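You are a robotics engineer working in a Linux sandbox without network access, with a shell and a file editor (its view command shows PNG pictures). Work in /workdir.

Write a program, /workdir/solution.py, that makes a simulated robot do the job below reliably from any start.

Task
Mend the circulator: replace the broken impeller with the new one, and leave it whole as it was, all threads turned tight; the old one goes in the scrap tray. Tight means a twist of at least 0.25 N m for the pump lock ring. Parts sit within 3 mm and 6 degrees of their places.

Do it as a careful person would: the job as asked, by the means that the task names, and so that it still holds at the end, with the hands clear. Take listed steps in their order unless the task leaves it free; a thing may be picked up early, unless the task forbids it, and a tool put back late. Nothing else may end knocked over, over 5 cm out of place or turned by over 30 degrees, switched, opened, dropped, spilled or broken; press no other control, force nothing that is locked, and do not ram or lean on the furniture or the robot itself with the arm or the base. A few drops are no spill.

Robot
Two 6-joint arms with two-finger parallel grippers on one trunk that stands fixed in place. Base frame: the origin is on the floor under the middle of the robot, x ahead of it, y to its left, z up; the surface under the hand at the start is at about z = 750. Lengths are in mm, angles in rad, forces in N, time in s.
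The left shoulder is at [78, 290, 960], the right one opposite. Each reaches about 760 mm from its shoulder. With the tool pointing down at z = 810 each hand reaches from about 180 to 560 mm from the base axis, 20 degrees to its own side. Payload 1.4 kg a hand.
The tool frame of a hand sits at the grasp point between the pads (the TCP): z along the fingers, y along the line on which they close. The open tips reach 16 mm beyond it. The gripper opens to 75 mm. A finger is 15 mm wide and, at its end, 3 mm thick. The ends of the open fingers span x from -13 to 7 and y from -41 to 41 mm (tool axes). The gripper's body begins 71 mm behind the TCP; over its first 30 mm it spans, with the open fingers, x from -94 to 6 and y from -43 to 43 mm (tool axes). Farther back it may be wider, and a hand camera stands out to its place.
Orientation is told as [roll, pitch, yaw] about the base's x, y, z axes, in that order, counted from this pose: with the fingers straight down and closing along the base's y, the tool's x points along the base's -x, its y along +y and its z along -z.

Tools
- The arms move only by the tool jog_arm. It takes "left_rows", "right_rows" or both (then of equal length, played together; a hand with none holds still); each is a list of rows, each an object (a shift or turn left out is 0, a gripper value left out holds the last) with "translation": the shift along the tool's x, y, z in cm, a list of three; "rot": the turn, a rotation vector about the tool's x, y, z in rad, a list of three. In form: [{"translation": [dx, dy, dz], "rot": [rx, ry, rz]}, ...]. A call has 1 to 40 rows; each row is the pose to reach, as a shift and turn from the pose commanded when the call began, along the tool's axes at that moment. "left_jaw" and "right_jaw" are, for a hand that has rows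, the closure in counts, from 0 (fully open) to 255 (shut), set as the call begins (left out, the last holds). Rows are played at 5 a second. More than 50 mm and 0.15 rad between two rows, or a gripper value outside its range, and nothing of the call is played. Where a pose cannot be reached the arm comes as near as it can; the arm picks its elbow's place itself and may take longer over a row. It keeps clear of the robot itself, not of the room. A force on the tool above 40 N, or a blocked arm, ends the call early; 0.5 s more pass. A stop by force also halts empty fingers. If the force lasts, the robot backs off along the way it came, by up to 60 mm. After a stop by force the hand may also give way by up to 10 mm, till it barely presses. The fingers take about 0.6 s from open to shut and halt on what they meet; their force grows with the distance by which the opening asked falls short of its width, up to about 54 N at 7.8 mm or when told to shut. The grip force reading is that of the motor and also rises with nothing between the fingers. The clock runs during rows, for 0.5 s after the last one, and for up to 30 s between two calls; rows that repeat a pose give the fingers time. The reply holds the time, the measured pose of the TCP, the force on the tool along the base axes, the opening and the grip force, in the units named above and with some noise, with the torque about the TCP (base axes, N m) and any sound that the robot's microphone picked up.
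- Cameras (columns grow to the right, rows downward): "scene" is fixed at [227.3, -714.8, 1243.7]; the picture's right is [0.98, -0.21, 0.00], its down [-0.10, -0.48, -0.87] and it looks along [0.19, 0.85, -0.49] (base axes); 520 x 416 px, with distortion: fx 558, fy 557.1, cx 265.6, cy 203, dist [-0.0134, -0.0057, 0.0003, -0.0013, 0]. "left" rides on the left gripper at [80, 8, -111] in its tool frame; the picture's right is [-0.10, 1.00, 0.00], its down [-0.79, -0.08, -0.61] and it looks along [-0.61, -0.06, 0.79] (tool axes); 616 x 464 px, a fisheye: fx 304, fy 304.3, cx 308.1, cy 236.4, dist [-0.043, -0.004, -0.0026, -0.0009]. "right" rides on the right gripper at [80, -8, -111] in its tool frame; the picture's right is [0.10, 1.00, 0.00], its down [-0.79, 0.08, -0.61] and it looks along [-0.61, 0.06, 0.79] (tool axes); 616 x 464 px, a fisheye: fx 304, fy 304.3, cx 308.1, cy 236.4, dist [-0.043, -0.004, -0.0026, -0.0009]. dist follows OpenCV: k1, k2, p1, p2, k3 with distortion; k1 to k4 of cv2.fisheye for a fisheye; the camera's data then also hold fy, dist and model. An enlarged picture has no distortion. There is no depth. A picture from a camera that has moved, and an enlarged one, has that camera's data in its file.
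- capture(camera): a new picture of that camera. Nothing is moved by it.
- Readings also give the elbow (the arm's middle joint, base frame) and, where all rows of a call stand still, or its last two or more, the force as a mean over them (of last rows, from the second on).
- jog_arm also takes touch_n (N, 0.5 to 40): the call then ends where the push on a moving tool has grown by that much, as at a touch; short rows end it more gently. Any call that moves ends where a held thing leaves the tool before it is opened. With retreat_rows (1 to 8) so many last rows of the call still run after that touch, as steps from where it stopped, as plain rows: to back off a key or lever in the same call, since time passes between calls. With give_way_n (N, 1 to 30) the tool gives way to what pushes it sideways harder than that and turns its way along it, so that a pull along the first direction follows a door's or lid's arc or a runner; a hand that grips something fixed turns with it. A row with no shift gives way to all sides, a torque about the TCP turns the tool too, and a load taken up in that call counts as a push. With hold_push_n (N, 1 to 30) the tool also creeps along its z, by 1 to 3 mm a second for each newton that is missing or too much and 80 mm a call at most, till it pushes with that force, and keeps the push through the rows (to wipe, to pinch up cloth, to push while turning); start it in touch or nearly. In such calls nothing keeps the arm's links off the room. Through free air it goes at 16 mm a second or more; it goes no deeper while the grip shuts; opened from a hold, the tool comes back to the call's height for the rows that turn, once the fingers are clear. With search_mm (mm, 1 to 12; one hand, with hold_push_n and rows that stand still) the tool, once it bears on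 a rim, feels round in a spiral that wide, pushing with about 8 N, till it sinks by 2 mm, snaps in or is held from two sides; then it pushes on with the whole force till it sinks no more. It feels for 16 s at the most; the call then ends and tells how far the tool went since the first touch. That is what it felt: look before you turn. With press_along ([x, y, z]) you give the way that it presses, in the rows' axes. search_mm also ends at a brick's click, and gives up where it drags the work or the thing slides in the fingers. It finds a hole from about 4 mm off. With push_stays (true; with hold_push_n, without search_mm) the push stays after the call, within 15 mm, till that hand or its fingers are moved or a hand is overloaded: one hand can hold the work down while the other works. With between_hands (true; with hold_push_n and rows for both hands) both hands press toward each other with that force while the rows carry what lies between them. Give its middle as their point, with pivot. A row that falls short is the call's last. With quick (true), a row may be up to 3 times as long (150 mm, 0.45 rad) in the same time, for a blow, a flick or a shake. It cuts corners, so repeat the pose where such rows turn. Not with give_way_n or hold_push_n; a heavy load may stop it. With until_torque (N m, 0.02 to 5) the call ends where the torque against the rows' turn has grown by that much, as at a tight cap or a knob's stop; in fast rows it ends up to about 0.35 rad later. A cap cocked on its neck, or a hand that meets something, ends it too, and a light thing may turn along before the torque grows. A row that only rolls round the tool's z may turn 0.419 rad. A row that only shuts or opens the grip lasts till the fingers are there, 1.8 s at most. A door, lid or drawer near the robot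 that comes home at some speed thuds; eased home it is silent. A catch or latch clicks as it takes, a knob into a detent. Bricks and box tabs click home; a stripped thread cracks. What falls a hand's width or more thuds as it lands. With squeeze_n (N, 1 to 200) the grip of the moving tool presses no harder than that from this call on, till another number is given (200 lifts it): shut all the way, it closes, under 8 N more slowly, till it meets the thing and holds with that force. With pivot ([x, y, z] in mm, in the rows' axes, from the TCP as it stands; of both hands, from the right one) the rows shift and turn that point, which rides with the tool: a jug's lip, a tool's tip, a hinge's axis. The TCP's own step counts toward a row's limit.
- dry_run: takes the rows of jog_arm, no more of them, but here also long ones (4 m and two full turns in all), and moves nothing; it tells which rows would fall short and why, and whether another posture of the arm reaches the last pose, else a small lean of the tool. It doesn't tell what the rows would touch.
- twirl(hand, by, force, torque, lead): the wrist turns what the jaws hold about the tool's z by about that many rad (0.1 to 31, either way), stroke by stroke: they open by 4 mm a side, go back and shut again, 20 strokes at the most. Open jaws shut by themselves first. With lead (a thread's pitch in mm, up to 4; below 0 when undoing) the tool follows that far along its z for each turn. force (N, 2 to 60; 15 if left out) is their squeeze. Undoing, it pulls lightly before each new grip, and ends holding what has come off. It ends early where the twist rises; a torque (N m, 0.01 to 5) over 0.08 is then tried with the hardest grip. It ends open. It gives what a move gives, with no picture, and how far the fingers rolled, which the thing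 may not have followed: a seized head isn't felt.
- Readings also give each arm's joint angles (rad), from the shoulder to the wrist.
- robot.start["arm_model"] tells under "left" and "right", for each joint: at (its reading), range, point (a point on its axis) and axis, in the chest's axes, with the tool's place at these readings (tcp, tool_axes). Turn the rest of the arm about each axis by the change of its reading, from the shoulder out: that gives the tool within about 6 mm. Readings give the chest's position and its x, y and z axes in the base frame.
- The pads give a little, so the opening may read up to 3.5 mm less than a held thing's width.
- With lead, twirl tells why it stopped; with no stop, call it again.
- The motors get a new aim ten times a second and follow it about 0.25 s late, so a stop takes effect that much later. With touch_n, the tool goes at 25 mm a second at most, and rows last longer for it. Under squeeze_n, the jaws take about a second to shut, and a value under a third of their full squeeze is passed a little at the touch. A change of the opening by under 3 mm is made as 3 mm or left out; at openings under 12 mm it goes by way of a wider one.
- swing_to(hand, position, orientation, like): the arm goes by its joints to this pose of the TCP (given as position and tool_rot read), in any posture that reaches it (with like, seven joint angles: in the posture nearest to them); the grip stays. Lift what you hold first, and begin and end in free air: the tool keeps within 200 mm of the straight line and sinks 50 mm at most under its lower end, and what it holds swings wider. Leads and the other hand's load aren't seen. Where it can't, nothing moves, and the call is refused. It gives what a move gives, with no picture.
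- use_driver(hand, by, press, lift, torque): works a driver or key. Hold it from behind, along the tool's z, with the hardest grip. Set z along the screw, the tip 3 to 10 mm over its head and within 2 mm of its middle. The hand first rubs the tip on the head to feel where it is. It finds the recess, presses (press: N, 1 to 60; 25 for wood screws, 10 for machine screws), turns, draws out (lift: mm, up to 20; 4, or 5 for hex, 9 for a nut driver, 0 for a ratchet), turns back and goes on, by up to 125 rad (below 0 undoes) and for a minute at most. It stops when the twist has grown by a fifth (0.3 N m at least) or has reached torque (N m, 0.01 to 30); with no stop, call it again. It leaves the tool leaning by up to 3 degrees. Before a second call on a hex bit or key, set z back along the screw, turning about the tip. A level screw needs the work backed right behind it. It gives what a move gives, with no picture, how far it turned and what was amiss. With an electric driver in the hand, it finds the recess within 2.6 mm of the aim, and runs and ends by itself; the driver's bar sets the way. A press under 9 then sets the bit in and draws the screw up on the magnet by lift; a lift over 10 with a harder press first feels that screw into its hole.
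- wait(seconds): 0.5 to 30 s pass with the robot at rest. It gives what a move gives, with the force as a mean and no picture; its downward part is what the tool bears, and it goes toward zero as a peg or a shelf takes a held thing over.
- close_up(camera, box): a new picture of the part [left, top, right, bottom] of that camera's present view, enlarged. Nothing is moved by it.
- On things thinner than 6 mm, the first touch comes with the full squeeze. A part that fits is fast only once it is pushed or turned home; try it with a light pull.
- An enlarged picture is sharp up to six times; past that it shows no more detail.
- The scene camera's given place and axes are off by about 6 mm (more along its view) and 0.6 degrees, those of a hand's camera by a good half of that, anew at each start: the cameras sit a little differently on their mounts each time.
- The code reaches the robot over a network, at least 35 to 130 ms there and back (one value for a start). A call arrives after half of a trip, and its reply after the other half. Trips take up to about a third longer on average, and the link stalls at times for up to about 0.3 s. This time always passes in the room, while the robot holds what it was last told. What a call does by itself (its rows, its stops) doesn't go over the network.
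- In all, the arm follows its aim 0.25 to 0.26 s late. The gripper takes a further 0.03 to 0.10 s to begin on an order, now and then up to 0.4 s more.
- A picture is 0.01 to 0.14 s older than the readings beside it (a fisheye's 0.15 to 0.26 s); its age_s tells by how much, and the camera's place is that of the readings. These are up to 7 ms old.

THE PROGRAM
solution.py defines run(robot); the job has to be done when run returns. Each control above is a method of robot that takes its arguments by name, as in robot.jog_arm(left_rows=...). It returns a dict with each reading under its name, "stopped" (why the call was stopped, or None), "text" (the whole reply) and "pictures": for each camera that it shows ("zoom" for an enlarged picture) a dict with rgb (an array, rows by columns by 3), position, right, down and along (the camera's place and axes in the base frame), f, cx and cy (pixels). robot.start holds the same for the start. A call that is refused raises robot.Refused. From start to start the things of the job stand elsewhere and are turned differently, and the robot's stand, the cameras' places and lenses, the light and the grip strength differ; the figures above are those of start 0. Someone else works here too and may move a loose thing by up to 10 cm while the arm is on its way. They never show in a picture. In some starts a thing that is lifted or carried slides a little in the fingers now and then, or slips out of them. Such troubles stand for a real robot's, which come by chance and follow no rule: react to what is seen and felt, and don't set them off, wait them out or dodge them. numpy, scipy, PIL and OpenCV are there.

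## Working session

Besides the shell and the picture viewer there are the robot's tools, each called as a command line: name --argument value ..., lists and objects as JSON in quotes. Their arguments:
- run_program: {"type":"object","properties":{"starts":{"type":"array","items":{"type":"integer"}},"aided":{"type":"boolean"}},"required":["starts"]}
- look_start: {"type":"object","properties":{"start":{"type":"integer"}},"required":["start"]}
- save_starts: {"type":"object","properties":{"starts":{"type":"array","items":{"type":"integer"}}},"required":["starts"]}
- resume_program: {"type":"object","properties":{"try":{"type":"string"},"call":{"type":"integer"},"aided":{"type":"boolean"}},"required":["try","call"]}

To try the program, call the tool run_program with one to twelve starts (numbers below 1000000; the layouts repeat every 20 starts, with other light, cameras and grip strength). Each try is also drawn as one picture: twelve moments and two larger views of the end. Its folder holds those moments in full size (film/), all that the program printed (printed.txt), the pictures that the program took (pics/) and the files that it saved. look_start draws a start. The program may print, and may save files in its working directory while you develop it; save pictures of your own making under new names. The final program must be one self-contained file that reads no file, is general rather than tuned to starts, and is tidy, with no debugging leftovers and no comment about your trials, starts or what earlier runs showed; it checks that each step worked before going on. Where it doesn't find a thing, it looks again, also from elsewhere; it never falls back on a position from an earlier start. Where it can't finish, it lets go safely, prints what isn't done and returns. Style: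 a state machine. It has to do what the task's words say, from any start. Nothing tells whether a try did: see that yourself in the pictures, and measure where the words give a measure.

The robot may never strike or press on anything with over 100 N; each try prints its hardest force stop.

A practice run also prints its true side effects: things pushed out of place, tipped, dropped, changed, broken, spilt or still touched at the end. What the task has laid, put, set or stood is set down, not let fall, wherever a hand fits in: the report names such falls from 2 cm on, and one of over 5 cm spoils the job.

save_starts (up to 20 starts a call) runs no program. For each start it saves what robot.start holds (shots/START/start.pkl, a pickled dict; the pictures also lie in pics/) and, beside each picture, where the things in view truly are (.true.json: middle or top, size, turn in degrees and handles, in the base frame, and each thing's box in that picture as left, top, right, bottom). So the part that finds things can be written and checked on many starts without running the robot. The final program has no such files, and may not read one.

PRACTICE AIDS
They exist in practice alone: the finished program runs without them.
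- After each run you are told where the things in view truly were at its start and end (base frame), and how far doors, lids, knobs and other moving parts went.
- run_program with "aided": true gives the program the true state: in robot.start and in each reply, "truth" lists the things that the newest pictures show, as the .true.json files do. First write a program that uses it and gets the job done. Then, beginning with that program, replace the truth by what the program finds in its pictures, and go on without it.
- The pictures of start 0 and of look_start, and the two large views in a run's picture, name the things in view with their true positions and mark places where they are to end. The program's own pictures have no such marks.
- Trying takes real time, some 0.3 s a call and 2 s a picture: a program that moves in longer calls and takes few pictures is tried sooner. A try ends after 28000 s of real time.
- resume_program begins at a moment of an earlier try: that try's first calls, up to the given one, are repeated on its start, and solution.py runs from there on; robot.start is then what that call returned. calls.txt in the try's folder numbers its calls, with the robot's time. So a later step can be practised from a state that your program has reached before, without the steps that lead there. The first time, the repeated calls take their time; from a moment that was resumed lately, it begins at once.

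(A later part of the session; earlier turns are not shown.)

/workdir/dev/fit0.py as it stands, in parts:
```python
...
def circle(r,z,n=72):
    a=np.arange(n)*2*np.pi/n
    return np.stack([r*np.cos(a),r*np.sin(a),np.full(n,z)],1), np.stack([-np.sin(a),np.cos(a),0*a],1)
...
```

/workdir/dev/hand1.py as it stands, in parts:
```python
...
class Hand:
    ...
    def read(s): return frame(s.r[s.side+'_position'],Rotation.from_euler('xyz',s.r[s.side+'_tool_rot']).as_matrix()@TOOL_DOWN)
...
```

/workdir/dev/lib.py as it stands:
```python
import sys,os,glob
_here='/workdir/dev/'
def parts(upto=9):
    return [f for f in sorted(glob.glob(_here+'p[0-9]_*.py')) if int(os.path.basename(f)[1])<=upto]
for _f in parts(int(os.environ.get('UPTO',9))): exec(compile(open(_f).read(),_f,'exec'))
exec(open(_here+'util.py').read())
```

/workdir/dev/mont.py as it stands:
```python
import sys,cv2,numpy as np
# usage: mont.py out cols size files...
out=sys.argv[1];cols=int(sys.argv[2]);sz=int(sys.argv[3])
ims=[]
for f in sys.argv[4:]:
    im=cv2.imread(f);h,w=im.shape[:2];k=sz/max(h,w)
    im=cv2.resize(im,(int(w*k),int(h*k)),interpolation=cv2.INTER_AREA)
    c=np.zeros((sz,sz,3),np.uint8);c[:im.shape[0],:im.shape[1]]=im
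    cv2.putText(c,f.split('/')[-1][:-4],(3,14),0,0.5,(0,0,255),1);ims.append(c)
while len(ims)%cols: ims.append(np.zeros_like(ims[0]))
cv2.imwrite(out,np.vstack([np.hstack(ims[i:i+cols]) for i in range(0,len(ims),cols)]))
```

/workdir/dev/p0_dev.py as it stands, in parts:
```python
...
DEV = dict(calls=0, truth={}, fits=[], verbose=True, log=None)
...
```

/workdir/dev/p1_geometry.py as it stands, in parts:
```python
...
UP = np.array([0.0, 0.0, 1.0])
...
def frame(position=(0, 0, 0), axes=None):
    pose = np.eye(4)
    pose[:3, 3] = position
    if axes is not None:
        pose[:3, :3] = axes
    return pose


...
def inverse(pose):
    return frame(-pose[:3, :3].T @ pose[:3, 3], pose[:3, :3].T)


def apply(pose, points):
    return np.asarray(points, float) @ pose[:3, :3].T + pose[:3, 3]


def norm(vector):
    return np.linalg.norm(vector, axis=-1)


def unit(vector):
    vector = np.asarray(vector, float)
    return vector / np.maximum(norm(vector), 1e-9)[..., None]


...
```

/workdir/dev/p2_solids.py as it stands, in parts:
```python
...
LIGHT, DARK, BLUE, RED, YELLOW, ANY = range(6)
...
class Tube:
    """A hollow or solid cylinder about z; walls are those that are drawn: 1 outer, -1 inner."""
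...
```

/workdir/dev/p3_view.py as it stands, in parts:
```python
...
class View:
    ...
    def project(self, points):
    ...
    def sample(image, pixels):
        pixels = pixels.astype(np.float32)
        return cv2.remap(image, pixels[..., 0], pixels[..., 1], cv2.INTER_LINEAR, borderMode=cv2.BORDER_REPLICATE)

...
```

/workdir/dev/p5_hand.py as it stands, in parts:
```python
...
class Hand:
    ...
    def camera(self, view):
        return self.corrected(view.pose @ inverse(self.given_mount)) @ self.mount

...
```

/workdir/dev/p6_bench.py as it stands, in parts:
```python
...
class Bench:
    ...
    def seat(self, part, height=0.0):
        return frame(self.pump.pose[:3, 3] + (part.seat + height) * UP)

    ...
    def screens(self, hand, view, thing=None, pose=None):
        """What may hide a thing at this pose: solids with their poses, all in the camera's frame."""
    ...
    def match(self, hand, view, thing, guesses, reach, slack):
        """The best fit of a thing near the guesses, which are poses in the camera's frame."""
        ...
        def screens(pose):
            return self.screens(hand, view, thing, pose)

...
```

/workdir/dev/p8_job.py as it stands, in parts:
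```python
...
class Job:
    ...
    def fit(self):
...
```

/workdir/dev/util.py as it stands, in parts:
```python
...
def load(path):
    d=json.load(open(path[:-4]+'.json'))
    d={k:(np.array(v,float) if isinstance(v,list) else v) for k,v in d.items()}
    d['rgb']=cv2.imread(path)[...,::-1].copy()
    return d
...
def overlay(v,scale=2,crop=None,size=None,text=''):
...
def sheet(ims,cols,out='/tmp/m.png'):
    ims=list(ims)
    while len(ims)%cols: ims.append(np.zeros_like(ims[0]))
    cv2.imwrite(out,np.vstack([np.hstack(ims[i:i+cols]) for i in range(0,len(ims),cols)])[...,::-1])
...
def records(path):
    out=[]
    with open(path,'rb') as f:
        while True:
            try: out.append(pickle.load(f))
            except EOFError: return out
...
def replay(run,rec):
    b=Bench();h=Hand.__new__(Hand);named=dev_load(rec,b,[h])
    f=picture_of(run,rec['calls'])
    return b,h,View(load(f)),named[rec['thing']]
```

View /workdir/runs/018_start4/film.png

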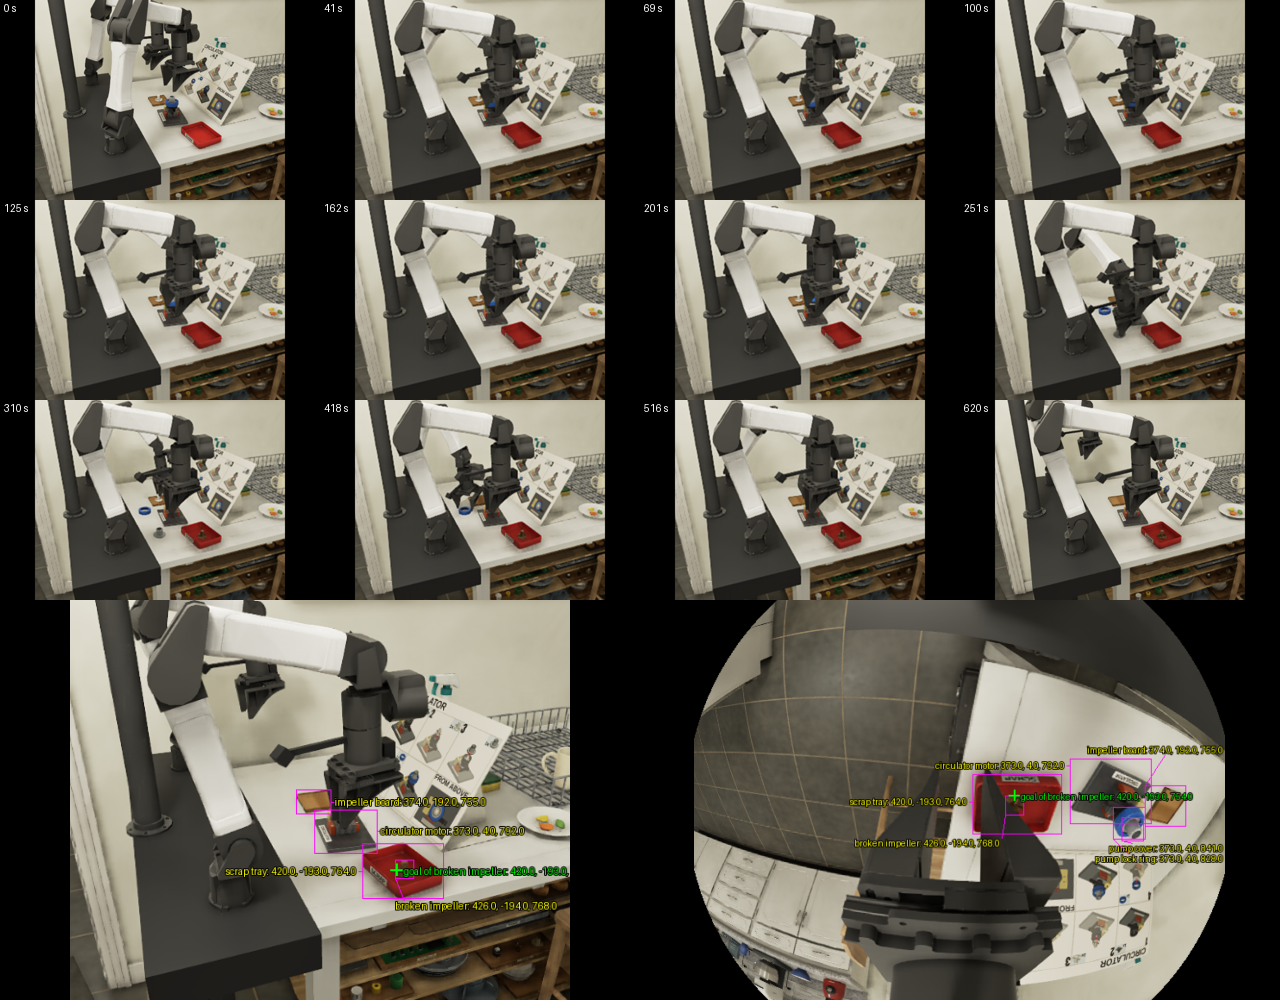

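```bash
cd /workdir; for s in 0 5; do echo START $s; sed -n '/== TAKE new/,$p' runs/018_start$s/log.txt | grep -v "truth" | grep "look\|TROUBLE\|touch\|search\|==\|fit.*new imp" | cut -c1-230 | head -64; done
```

```text
START 0
== TAKE new impeller call 172 t294
   fit 45 (045) new impeller 0.89 98
   look new impeller from pump [-12.17 231.55   9.28] tilt [-0.71 -1.08] in tool [ 34.12   0.33 120.77] error [ 7.88 -9.79 -0.23] [ 2.37 -0.46 -0.87]
   fit 46 (046) new impeller 0.16 17
   fit 47 (046) new impeller 0.12 10
   fit 48 (048) new impeller 0.14 15
   fit 49 (048) new impeller 0.2 22
   fit 50 (048) new impeller 0.92 99
   look new impeller from pump [-30.38 203.29   7.73] tilt [-0.81 -1.26] in tool [ 33.01 -29.12  58.26] error [ 7.88 -9.79 -0.23] [ 2.37 -0.46 -0.87]
   TROUBLE the new impeller has moved
== RECOVER new impeller call 181 t307
== CHOOSE new impeller call 182 t311
== TAKE new impeller call 182 t311
   fit 51 (051) new impeller 0.87 95
   look new impeller from pump [-27.84 204.19   7.89] tilt [-0.89 -0.9 ] in tool [ 33.24  -0.69 123.28] error [ 7.88 -9.79 -0.23] [ 2.37 -0.46 -0.87]
   fit 52 (052) new impeller 0.88 96
   look new impeller from pump [-27.75 203.06   8.27] tilt [-0.6  -0.85] in tool [13.74 -1.25 61.48] error [ 7.88 -9.79 -0.23] [ 2.37 -0.46 -0.87]
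   fit 53 (053) new impeller 0.89 97
   look new impeller from pump [-29.22 203.66   7.92] tilt [-0.3  -0.93] in tool [12.01  0.16 45.12] error [ 7.88 -9.79 -0.23] [ 2.37 -0.46 -0.87]
== CHOOSE new impeller call 196 t328
== FIT new impeller call 196 t328
   fit 55 (055) new impeller 0.55 44
   fit 56 (055) new impeller 0.57 46
   look new impeller from pump [ -0.47  -0.86 104.96] tilt [-0.46  0.75] in tool [ 5.21 -0.   30.06] error [ 8.83 -8.84 -2.33] [ 2.08 -0.14 -1.31]
   fit 58 (058) new impeller 0.59 47
   fit 59 (058) new impeller 0.59 47
   look new impeller from pump [ -0.31   0.2  103.24] tilt [ 0.14 -0.14] in tool [ 5.21 -0.   30.06] error [ 8.18 -8.94 -2.49] [ 2.08 -0.2  -1.34]
   fit 61 (061) new impeller 0.6 49
   fit 62 (061) new impeller 0.24 19
   look new impeller from pump [ 1.21 -0.87 92.51] tilt [-0.24  0.28] in tool [ 5.21 -0.   30.06] error [ 7.6  -8.92 -2.74] [ 1.97 -0.3  -1.43]
   fit 64 (064) new impeller 0.65 51
   look new impeller from pump [-3.69  0.81 93.42] tilt [-2.2   1.28] in tool [ 8.16  0.15 25.65] error [ 7.59 -8.75 -2.78] [ 2.04 -0.35 -1.4 ]
   fit 66 (066) new impeller 0.48 39
   fit 67 (066) new impeller 0.58 47
   look new impeller from pump [-0.83 -2.11 87.8 ] tilt [-0.1   0.44] in tool [ 7.9   0.12 25.87] error [ 6.62 -9.89 -2.35] [ 1.95 -0.37 -1.59]
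      #217 t347 l 13 {'touch_n': 4} at [456.2 -28.3 867.5] miss [ 0.1 -0.1 36.5] [ 0.1  0.2 -0.1] F [3.3, -2.3, 0.3] T [0.01, 0.01, -0.01] gap 12.9 lee 0.21 stopped in row 2 (left hand): the force on the tool changed by as much as
   fit 69 (069) new impeller 0.63 52
   look new impeller from pump [-2.7  -1.18 90.51] tilt [ 2.02 -0.93] in tool [10.23  0.48 27.71] error [ 6.78 -9.8   0.01] [ 2.03 -0.27 -1.51]
      #220 t354 l 2 {'hold_push_n': 12, 'search_mm': 3} at [454.7 -25.9 849.8] miss [ -1.4   2.1 -20.1] [ 0.6  2.1 -0.5] F [1.7, -1.2, 0.6] T [0.0, 0.03, 0.0] gap 12.9 lee 0.21 the left tool went since the first touch: [-0.9, 0.2,
   fit 71 (071) new impeller 0.84 38
   look new impeller from pump [-0.48  0.24 67.66] tilt [ 3.54 -1.53] in tool [ 6.3   0.06 29.32] error [ 7.29 -9.99 -2.19] [ 2.05 -0.27 -1.59]
   TROUBLE the new impeller does not go home
== RECOVER new impeller call 222 t354
== CHOOSE new impeller call 223 t356
== FIT new impeller call 223 t356
   fit 73 (073) new impeller 0.59 47
   fit 74 (073) new impeller 0.59 47
   look new impeller from pump [ 0.73  3.83 98.47] tilt [ 0.45 -0.32] in tool [ 6.16 -0.01 28.73] error [ 8.54 -8.32 -2.68] [ 1.95 -0.26 -1.3 ]
   fit 76 (076) new impeller 0.53 42
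   fit 77 (076) new impeller 0.53 42
   look new impeller from pump [  0.82  -0.34 105.13] tilt [-0.37 -0.05] in tool [ 6.16 -0.01 28.73] error [ 7.76 -8.58 -2.73] [ 2.02 -0.31 -1.32]
   fit 79 (079) new impeller 0.63 51
   look new impeller from pump [-1.77 -0.34 93.61] tilt [-2.84  1.12] in tool [ 7.29  0.18 26.3 ] error [ 7.75 -8.8  -3.02] [ 2.02 -0.27 -1.45]
   fit 81 (081) new impeller 0.85 68
   look new impeller from pump [-1.47  0.13 87.73] tilt [ 2.12 -1.1 ] in tool [ 8.46  0.07 25.4 ] error [ 7.7  -9.09 -2.72] [ 2.03 -0.25 -1.48]
      #241 t373 l 13 {'touch_n': 4} at [456.3 -26.8 865.1] miss [-0.6 -0.5 34.4] [0. 0. 0.] F [-1.3, 0.5, 0.5] T [0.0, 0.01, 0.01] gap 12.9 lee 0.18 stopped in row 2 (left hand): the force on the tool changed by as much as was ask
   fit 83 (083) new impeller 0.85 69
   look new impeller from pump [-2.06 -0.31 88.48] tilt [ 2.25 -1.05] in tool [ 8.42  0.78 25.6 ] error [ 7.47 -9.45 -2.49] [ 1.95 -0.28 -1.56]
      #244 t379 l 2 {'hold_push_n': 12, 'search_mm': 3} at [455.4 -25.7 847. ] miss [ -0.7   1.7 -18.3] [ 0.3  1.6 -0.6] F [0.3, -0.8, 1.2] T [-0.02, 0.06, -0.01] gap 12.9 lee 0.19 the left tool went since the first touch: [-1.0, 
   fit 85 (085) new impeller 0.91 41
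   look new impeller from pump [-0.65  0.39 67.54] tilt [ 3.12 -1.54] in tool [ 5.88 -0.04 29.11] error [ 7.12 -9.78 -2.29] [ 2.01 -0.29 -1.58]
   TROUBLE the new impeller does not go home
== RECOVER new impeller call 246 t379
== CHOOSE new impeller call 247 t382
START 5
== TAKE new impeller call 184 t318
   fit 53 (053) new impeller 0.2 22
   fit 54 (053) new impeller 0.91 98
   look new impeller from pump [-73.54 210.98   8.44] tilt [-0.07  1.11] in tool [ 38.94  -1.97 123.3 ] error [-34.59  11.65   5.05] [ 0.45 -4.39  5.23]
   fit 55 (055) new impeller 0.85 93
   look new impeller from pump [-72.81 208.2    8.48] tilt [-0.13  1.24] in tool [ 53.9    0.04 113.38] error [-34.59  11.65   5.05] [ 0.45 -4.39  5.23]
   fit 56 (056) new impeller 0.83 90
   look new impeller from pump [-74.32 208.44   9.39] tilt [0.46 1.24] in tool [27.02  1.23 57.22] error [-34.59  11.65   5.05] [ 0.45 -4.39  5.23]
   fit 57 (057) new impeller 0.73 80
   look new impeller from pump [-74.74 208.92   9.8 ] tilt [1.02 1.16] in tool [18.73  0.58 42.61] error [-34.59  11.65   5.05] [ 0.45 -4.39  5.23]
== CHOOSE new impeller call 202 t342
== FIT new impeller call 202 t342
   fit 60 (060) new impeller 0.54 45
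   fit 61 (060) new impeller 0.51 42
   look new impeller from pump [ 17.3   -9.34 107.66] tilt [-0.18  0.12] in tool [ 9.07  0.   28.43] error [-34.59  11.65   3.88] [ 0.49 -4.16  5.23]
   fit 63 (063) new impeller 0.44 37
   fit 64 (063) new impeller 0.68 56
   look new impeller from pump [ -4.06  -2.15 102.97] tilt [-1.46  1.7 ] in tool [10.5  -0.3  23.33] error [-35.26  10.63   3.58] [ 0.44 -4.25  5.21]
   fit 66 (066) new impeller 0.68 56
   look new impeller from pump [ -1.34  -1.44 101.71] tilt [ 0.19 -0.18] in tool [10.46 -0.24 23.26] error [-35.89   9.6    3.68] [ 0.44 -4.25  4.9 ]
   fit 68 (068) new impeller 0.63 52
   look new impeller from pump [ 0.2   1.41 92.89] tilt [-1.89 -3.81] in tool [10.16  1.   23.5 ] error [-36.12   9.49   3.63] [ 0.42 -4.28  4.9 ]
   fit 70 (070) new impeller 0.7 57
   look new impeller from pump [-0.99  2.17 87.59] tilt [1.26 0.52] in tool [ 9.75  1.24 23.33] error [-36.61  11.11   4.  ] [ 0.55 -4.29  5.05]
      #224 t362 l 13 {'touch_n': 4} at [464.4  56.9 862.8] miss [-0.3 -0.4 33.2] [ 0.  -0.1 -0. ] F [-0.1, 0.8, 0.1] T [0.01, 0.04, 0.0] gap 12.9 lee 0.41 stopped in row 3 (left hand): the force on the tool changed by as much as w
   fit 72 (072) new impeller 0.69 58
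   look new impeller from pump [-0.76  0.48 87.24] tilt [0.78 3.19] in tool [10.39 -0.02 23.2 ] error [-35.75  11.64   3.83] [ 0.52 -4.25  5.19]
      #227 t378 l 2 {'hold_push_n': 12, 'search_mm': 3} at [465.5  57.5 848.1] miss [  0.4   0.1 -14.5] [ 0.2  3.6 -1.8] F [0.6, 0.0, -0.1] T [-0.03, -0.07, -0.02] gap 12.9 lee 0.36 the left tool went since the first touch: [-1.0,
   fit 74 (074) new impeller 0.7 32
   fit 75 (074) new impeller 0.7 32
   look new impeller from pump [-2.63  0.02 72.59] tilt [4.46 2.89] in tool [10.16 -0.18 23.41] error [-36.6   11.07   3.8 ] [ 0.56 -4.26  4.86]
   TROUBLE the new impeller does not go home
== RECOVER new impeller call 229 t378
== CHOOSE new impeller call 230 t380
== FIT new impeller call 230 t380
   fit 77 (077) new impeller 0.62 52
   look new impeller from pump [  1.75   2.12 109.37] tilt [1.05 0.09] in tool [10.51 -0.2  22.47] error [-35.01  11.72   3.89] [ 0.49 -4.18  5.17]
   fit 79 (079) new impeller 0.67 56
   look new impeller from pump [  0.48  -1.32 105.97] tilt [-0.33 -0.09] in tool [11.07 -0.21 22.87] error [-35.17  10.93   3.87] [ 0.44 -4.21  5.16]
   fit 81 (081) new impeller 0.68 56
   look new impeller from pump [-2.57 -0.96 92.86] tilt [-0.78 -1.06] in tool [11.18  0.39 22.63] error [-36.34   9.69   3.77] [ 0.42 -4.29  4.99]
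      #247 t395 l 13 {'touch_n': 4} at [468.2  54.9 863.3] miss [ 1.1 -0.2 34.3] [-0.3 -0.4 -0. ] F [-0.5, 0.1, 1.3] T [0.02, 0.01, -0.02] gap 12.9 lee 0.40 stopped in row 4 (left hand): the force on the tool changed by as much as
   fit 83 (083) new impeller 0.69 58
   look new impeller from pump [ 2.99 -0.57 88.11] tilt [-0.38  1.34] in tool [10.52 -0.14 23.21] error [-36.21  10.32   4.03] [ 0.49 -4.28  5.03]
      #250 t400 l 2 {'hold_push_n': 12, 'search_mm': 3} at [488.   48.3 860.9] miss [19.7 -7.5 -2.6] [-0.6 -2.2 -0.3] F [0.7, -1.2, -0.6] T [0.01, -0.01, -0.01] gap 12.9 lee 0.36 the left tool went since the first touch: [10.3, -3
   fit 85 (085) new impeller 0.64 53
   look new impeller from pump [24.03 -6.4  84.84] tilt [-2.95 -1.53] in tool [10.44  1.   23.46] error [-35.48  10.73   3.66] [ 0.59 -4.12  5.1 ]
   TROUBLE the new impeller does not go home
== RECOVER new impeller call 252 t400
== CHOOSE new impeller call 253 t402
== FIT new impeller call 253 t402
   fit 87 (087) new impeller 0.63 53
   look new impeller from pump [ -0.53  -1.15 111.11] tilt [0.65 0.32] in tool [10.89  1.08 22.8 ] error [-36.96   9.79   3.65] [ 0.57 -4.29  5.02]
   fit 89 (089) new impeller 0.6 50
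   fit 90 (089) new impeller 0.36 30
   look new impeller from pump [  0.38   0.18 103.83] tilt [-0.05  0.22] in tool [10.58  1.   23.05] error [-36.36  10.3    3.81] [ 0.56 -4.24  5.18]
   fit 92 (092) new impeller 0.63 53
   look new impeller from pump [ 0.61  0.08 93.68] tilt [-0.47  2.28] in tool [10.65  0.34 23.15] error [-36.12  10.77   3.85] [ 0.54 -4.24  5.22]
   fit 94 (094) new impeller 0.62 52
   look new impeller from pump [ 0.32  0.58 88.33] tilt [ 0.25 -2.08] in tool [10.41  1.2  22.85] error [-35.22  11.03   3.59] [ 0.45 -4.21  5.14]
      #272 t416 l 13 {'touch_n': 4} at [466.9  55.5 863.5] miss [-0.2  0.2 34. ] [ 0.1 -0.1 -0.1] F [0.8, -0.1, -0.3] T [0.0, -0.02, -0.01] gap 12.9 lee 0.43 stopped in row 3 (left hand): the force on the tool changed by as much a
   fit 96 (096) new impeller 0.7 58
   look new impeller from pump [ 0.32 -2.59 88.29] tilt [-0.6   2.87] in tool [10.87  0.15 23.02] error [-36.49   9.5    3.75] [ 0.53 -4.25  5.05]
      #275 t422 l 2 {'hold_push_n': 12, 'search_mm': 3} at [488.7  44.5 860.7] miss [23.  -9.7 -3. ] [-0.7 -2.9 -0.3] F [0.5, -0.6, 0.3] T [0.0, 0.01, 0.0] gap 12.9 lee 0.39 the left tool went since the first touch: [12.8, -5.4, -
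```

```bash
cd /workdir; python3 dev/mont.py /tmp/m.png 4 480 runs/018_start0/fit_0{55,64,66,69,71,81}.jpg runs/018_start5/fit_0{57,60,63,70,74,94}.jpg $(grep "fit .*new imp" runs/018_start4/log.txt | tail -9 | sed 's/.*(\(...\)).*/runs\/018_start4\/fit_\1.jpg/' | uniq | sed -n '1p;4p;6p;8p')
```

```text
(no output)
```

View /tmp/m.png

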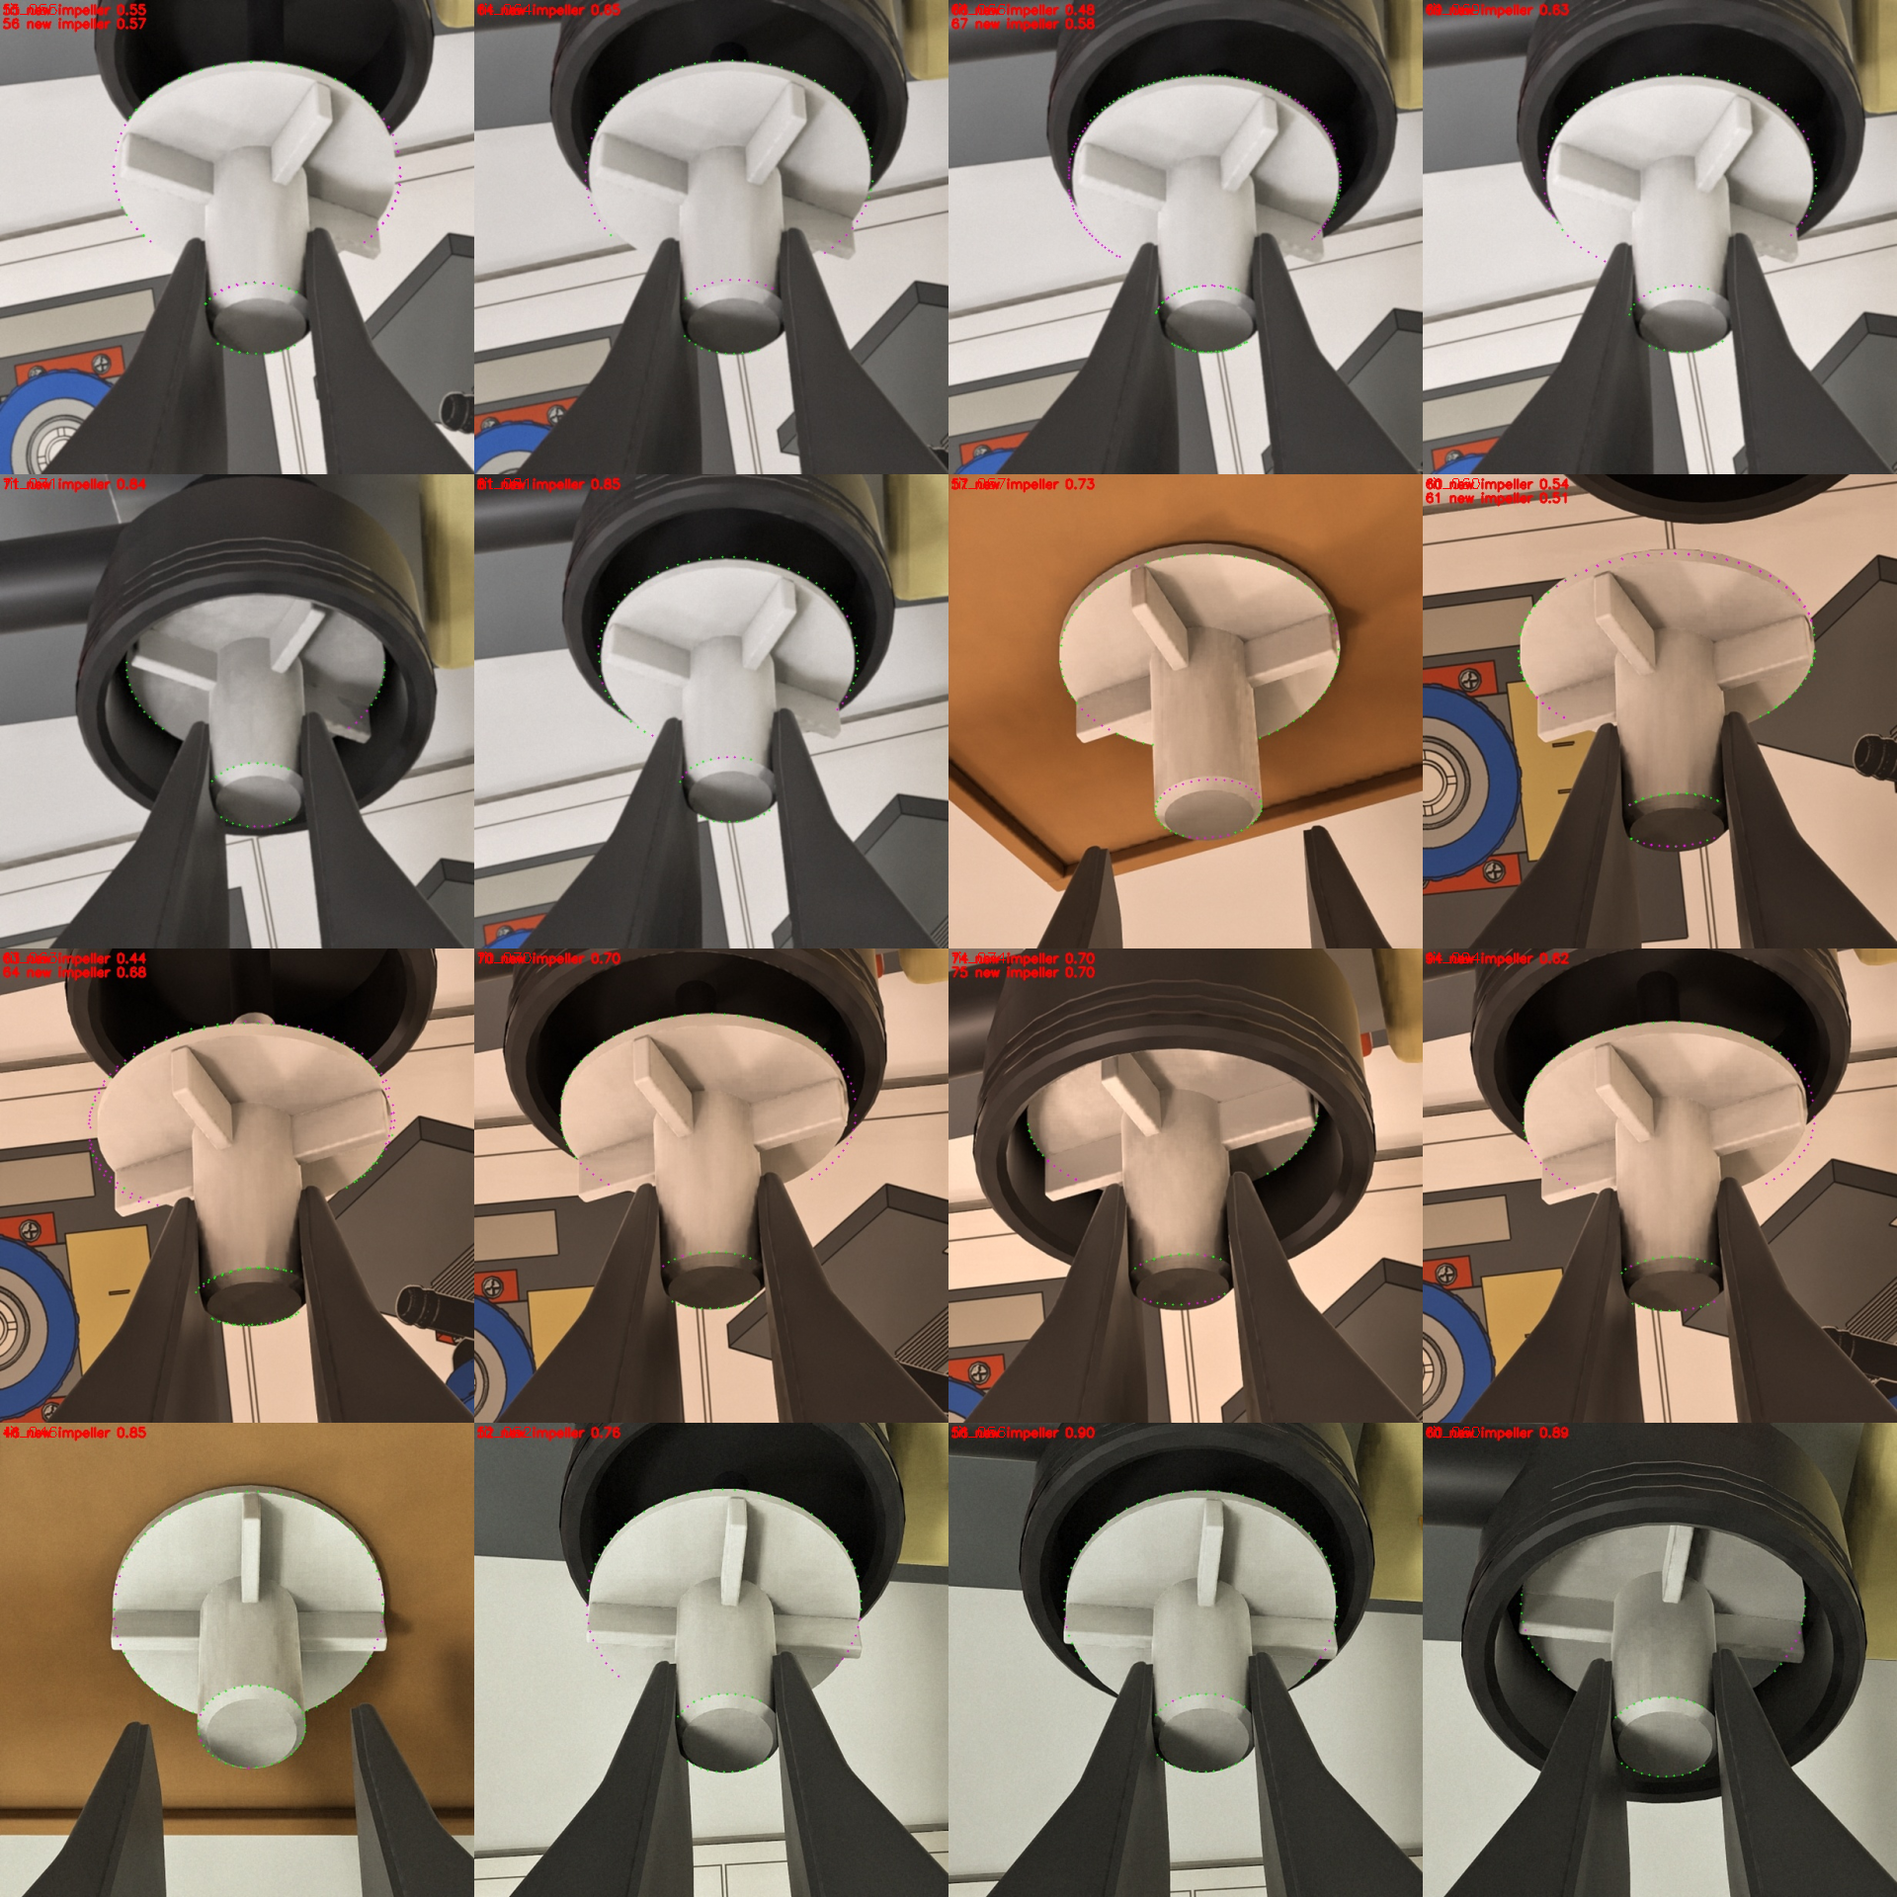

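```bash
cd /workdir; cat > /tmp/t9.py <<'EOF'
exec(open('/workdir/dev/lib.py').read())
DEV['save']=False; DEV['log']=open('/dev/null','w')
ims=[]
def response(v,pose,r,z,lo=0,hi=2*np.pi):
    a=np.linspace(lo,hi,200);rad=np.c_[np.cos(a),np.sin(a),0*a]
    p=v.project(apply(pose,r*rad+z*UP));q=v.project(apply(pose,(r+.01)*rad+z*UP));t=v.project(apply(pose,r*rad+z*UP+.01*np.cross(UP,rad)))-p
    n=unit(t[:,::-1]*[1,-1]);g=np.log(cv2.GaussianBlur(v.rgb.mean(2),(0,0),1)+15)
    d=np.abs(v.sample(g,(p+n)[None])-v.sample(g,(p-n)[None]))[0]
    return np.sqrt(np.minimum(d,.2)).mean()
for run in ['018_start4','018_start15','018_start0']:
    run='/workdir/runs/'+run
    for rec in records(run+'/looks.pkl'):
        if rec['thing']=='new impeller' and rec['hands'][0]['held']:
            b,h,v,th=replay(run,rec)
            d=(h.pose@h.grasp-b.pump.pose)[:3,3]
            if d[2]<67.5 and norm(d[:2])<2:
                pose=inverse(h.camera(v))@b.seat(th)
                R=np.arange(5,8,.05);Z=np.arange(22,30,.1)
                M=np.array([[response(v,pose,r,z) for r in R] for z in Z]).astype(np.float32)
                pk=(M==cv2.dilate(M,np.ones((7,7))));o=np.argsort(-M[pk])[:3]
                print(run[-7:],rec['calls'],d,[(round(R[j],2),round(Z[i],1),round(float(M[i,j]),2)) for i,j in np.argwhere(pk)[o]])
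                R=np.arange(18.5,20.5,.05);Z=np.arange(-2,5,.1)
                M=np.array([[response(v,pose,r,z) for r in R] for z in Z]).astype(np.float32)
                pk=(M==cv2.dilate(M,np.ones((7,7))));o=np.argsort(-M[pk])[:3]
                print('     ',[(round(R[j],2),round(Z[i],1),round(float(M[i,j]),2)) for i,j in np.argwhere(pk)[o]])
                im=cv2.resize(v.rgb.astype(np.uint8),None,fx=2,fy=2,interpolation=cv2.INTER_CUBIC)
                for r,z in [(19.6,1.5),(7.1,25.3),(21.5,16),(25.5,16)]:
                    a=np.linspace(0,2*np.pi,60)
                    for p in v.project(apply(pose,np.c_[r*np.cos(a),r*np.sin(a),z+0*a])): cv2.circle(im,tuple(int(round(x)) for x in (p+.5)*2-.5),1,(0,255,0),-1)
                ims.append(cv2.resize(im,(900,900)))
sheet(ims[:4],2)
EOF
python3 /tmp/t9.py | sed 's/np.float64//g'; python3 -c "
import json
for t in json.load(open('/workdir/shots/4/pics/000_left.true.json'))['things']: print(t['name'],t.get('size'))"
```

```text
_start4 202 [-0.47  0.74 66.6 ] [((7.2), (27.4), 0.37), ((5.95), (28.7), 0.36), ((6.6), (26.7), 0.29)]
      [((20.15), (3.4), 0.25), ((19.9), (3.0), 0.25), ((20.35), (1.1), 0.24)]
_start4 205 [ 1.08 -0.21 64.68] [((5.85), (28.8), 0.4), ((7.0), (27.6), 0.39), ((6.5), (28.2), 0.3)]
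      [((19.65), (2.9), 0.28), ((20.45), (1.8), 0.26), ((20.15), (3.5), 0.25)]
start15 207 [-0.57  1.   66.88] [((7.2), (27.2), 0.31), ((6.25), (28.2), 0.25), ((5.95), (28.5), 0.25)]
      [((20.2), (4.6), 0.24), ((19.95), (4.2), 0.24), ((20.45), (2.7), 0.24)]
circulator motor [150.0, 110.0, 84.0]
new impeller [39.0, 39.0, 28.0]
pump cover [52.0, 52.0, 34.0]
pump lock ring [60.0, 60.0, 16.0]
scrap [134.0, 104.0]
impeller board [100.0, 90.0, 11.0]
scrap tray [140.0, 110.0, 28.0]
circulator leaflet [420.0, 193.0, 265.0]
```

View /tmp/m.png

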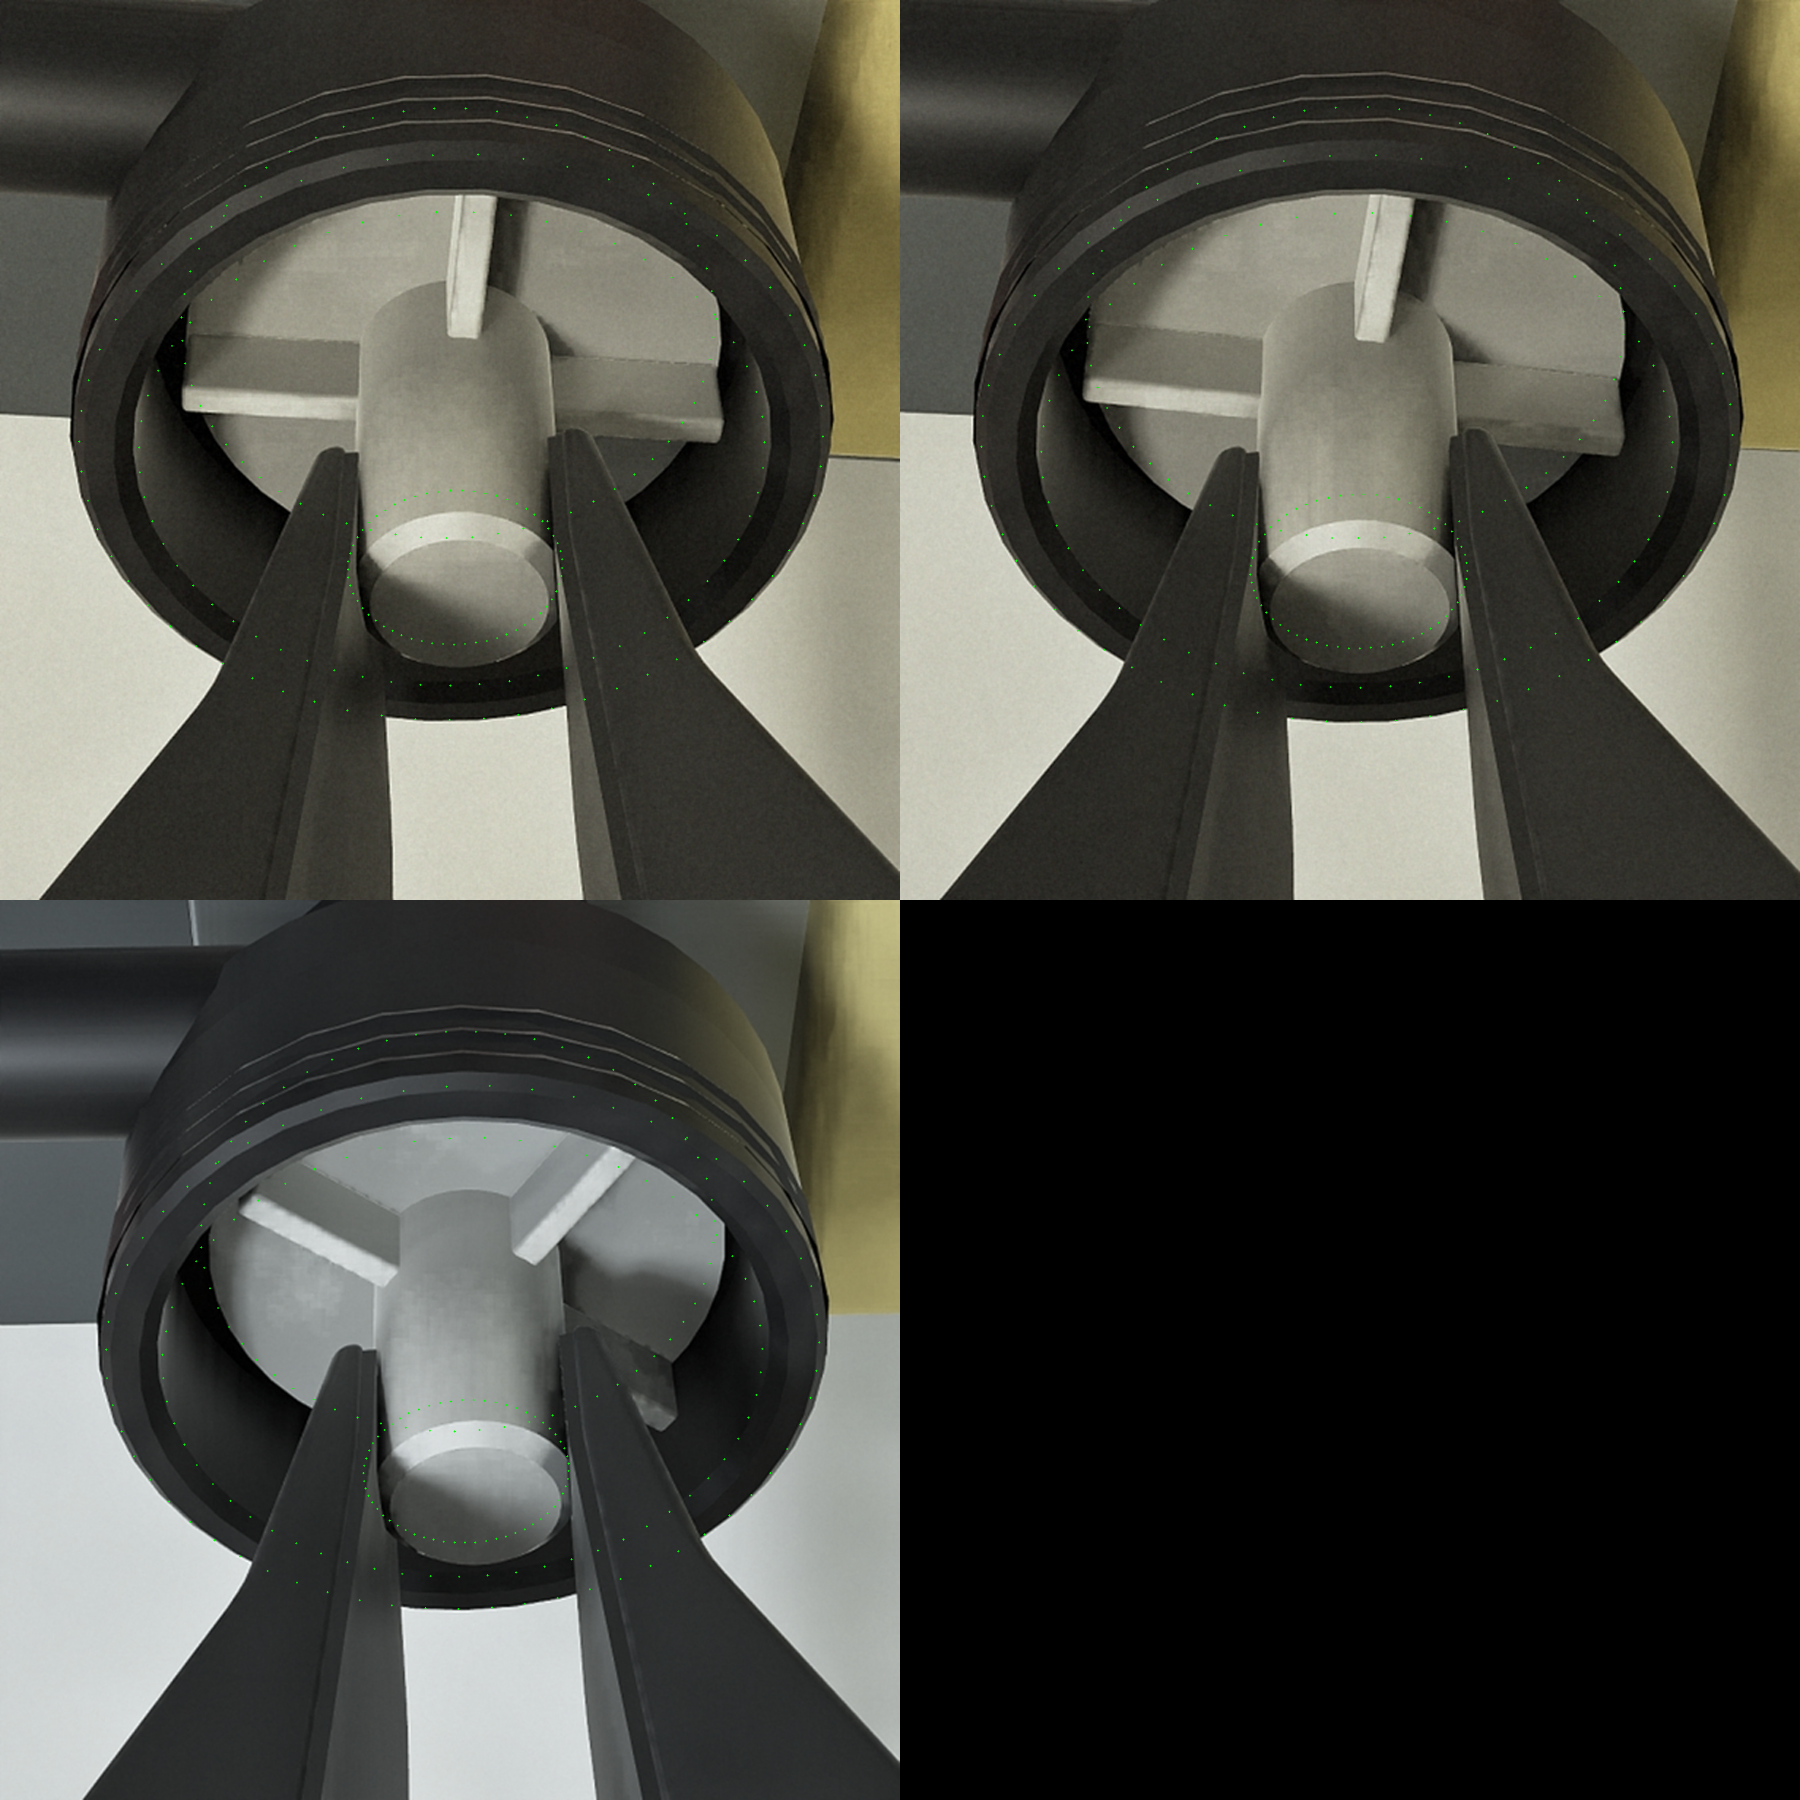

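```bash
cd /workdir; cat > /tmp/t10.py <<'EOF'
exec(open('/workdir/dev/lib.py').read())
DEV['save']=False; DEV['log']=open('/dev/null','w')
def model(r=19.5,t=2,colour=LIGHT,rs=7,zs=26.8,rt=5.8):
    return [Tube(0,r,0,t,colour,creases=True),Tube(0,rs,t,zs),Tube(0,rs,zs-.05,zs,ANY),Tube(0,rt,zs,28,ANY,creases=True)][:3]+[Tube(0,rt,zs,28),Tube(0,rt,27.95,28,ANY)]
views=[]
for run in sorted(glob.glob('/workdir/runs/018_*')):
    n=0
    for rec in records(run+'/looks.pkl'):
        if rec['thing']=='new impeller' and not rec['hands'][0]['held'] and not rec['spot'] and rec['poses'][5] is not None and rec['poses'][5][2,3]<770:
            b,h,v,th=replay(run,rec)
            if v.fisheye: continue
            g=inverse(h.camera(v))@th.pose
            f=b.match(h,v,th,[g],8,(5,.06))
            if f and n<4 and norm(f.pose[:3,3])<190: views.append((run[-7:],v,f.pose,b.screens(h,v,th,g),h.camera(v)));n+=1
print(len(views))
def score(**k):
    s=model(**k);out=[]
    for name,v,p,scr,cam in views:
        f=max((v.fit(s,p@frame((0,0,dz)),scr,(5,.06)) for dz in (-1.5,0)),key=lambda f:f.share)
        rows,now,normals,miss,matched,weight=f.debug
        out.append((f.share,np.abs(miss[matched]).mean(),*np.degrees((cam@f.pose)[:2,2])));v.debug=f.debug
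    out=np.array(out);print(k,out.mean(0),out[:,0])
for k in [dict(),dict(t=1.5),dict(t=2.5),dict(r=19.3),dict(r=19.7),dict(zs=27,rt=6),dict(zs=26.5,rt=5.5),dict(colour=ANY),dict()]: score(**k)
sheet([overlay(v,2,20,600) for _,v,_,_,_ in views[:9]],3)
EOF
python3 /tmp/t10.py
```

```text
8
{} [ 0.83  0.59 -2.01 -0.13] [0.87 0.9  0.84 0.91 0.88 0.91 0.68 0.66]
{'t': 1.5} [ 0.87  0.68 -2.59 -0.14] [0.88 0.84 0.86 0.92 0.9  0.91 0.82 0.82]
{'t': 2.5} [ 0.77  0.38 -1.38 -0.19] [0.74 0.76 0.78 0.8  0.76 0.79 0.77 0.77]
{'r': 19.3} [ 0.87  0.72 -2.25 -0.17] [0.83 0.88 0.86 0.91 0.89 0.91 0.83 0.84]
{'r': 19.7} [ 0.89  0.58 -1.75 -0.13] [0.87 0.9  0.88 0.89 0.87 0.91 0.91 0.92]
{'zs': 27, 'rt': 6} [ 0.84  0.76 -2.24 -0.17] [0.83 0.81 0.81 0.86 0.84 0.84 0.84 0.9 ]
{'zs': 26.5, 'rt': 5.5} [ 0.82  0.56 -1.63 -0.14] [0.8  0.83 0.79 0.83 0.8  0.81 0.84 0.82]
{'colour': 5} [ 0.86  0.6  -2.02 -0.11] [0.88 0.9  0.86 0.93 0.89 0.91 0.76 0.7 ]
{} [ 0.83  0.59 -2.01 -0.13] [0.87 0.9  0.84 0.91 0.88 0.91 0.68 0.66]
```

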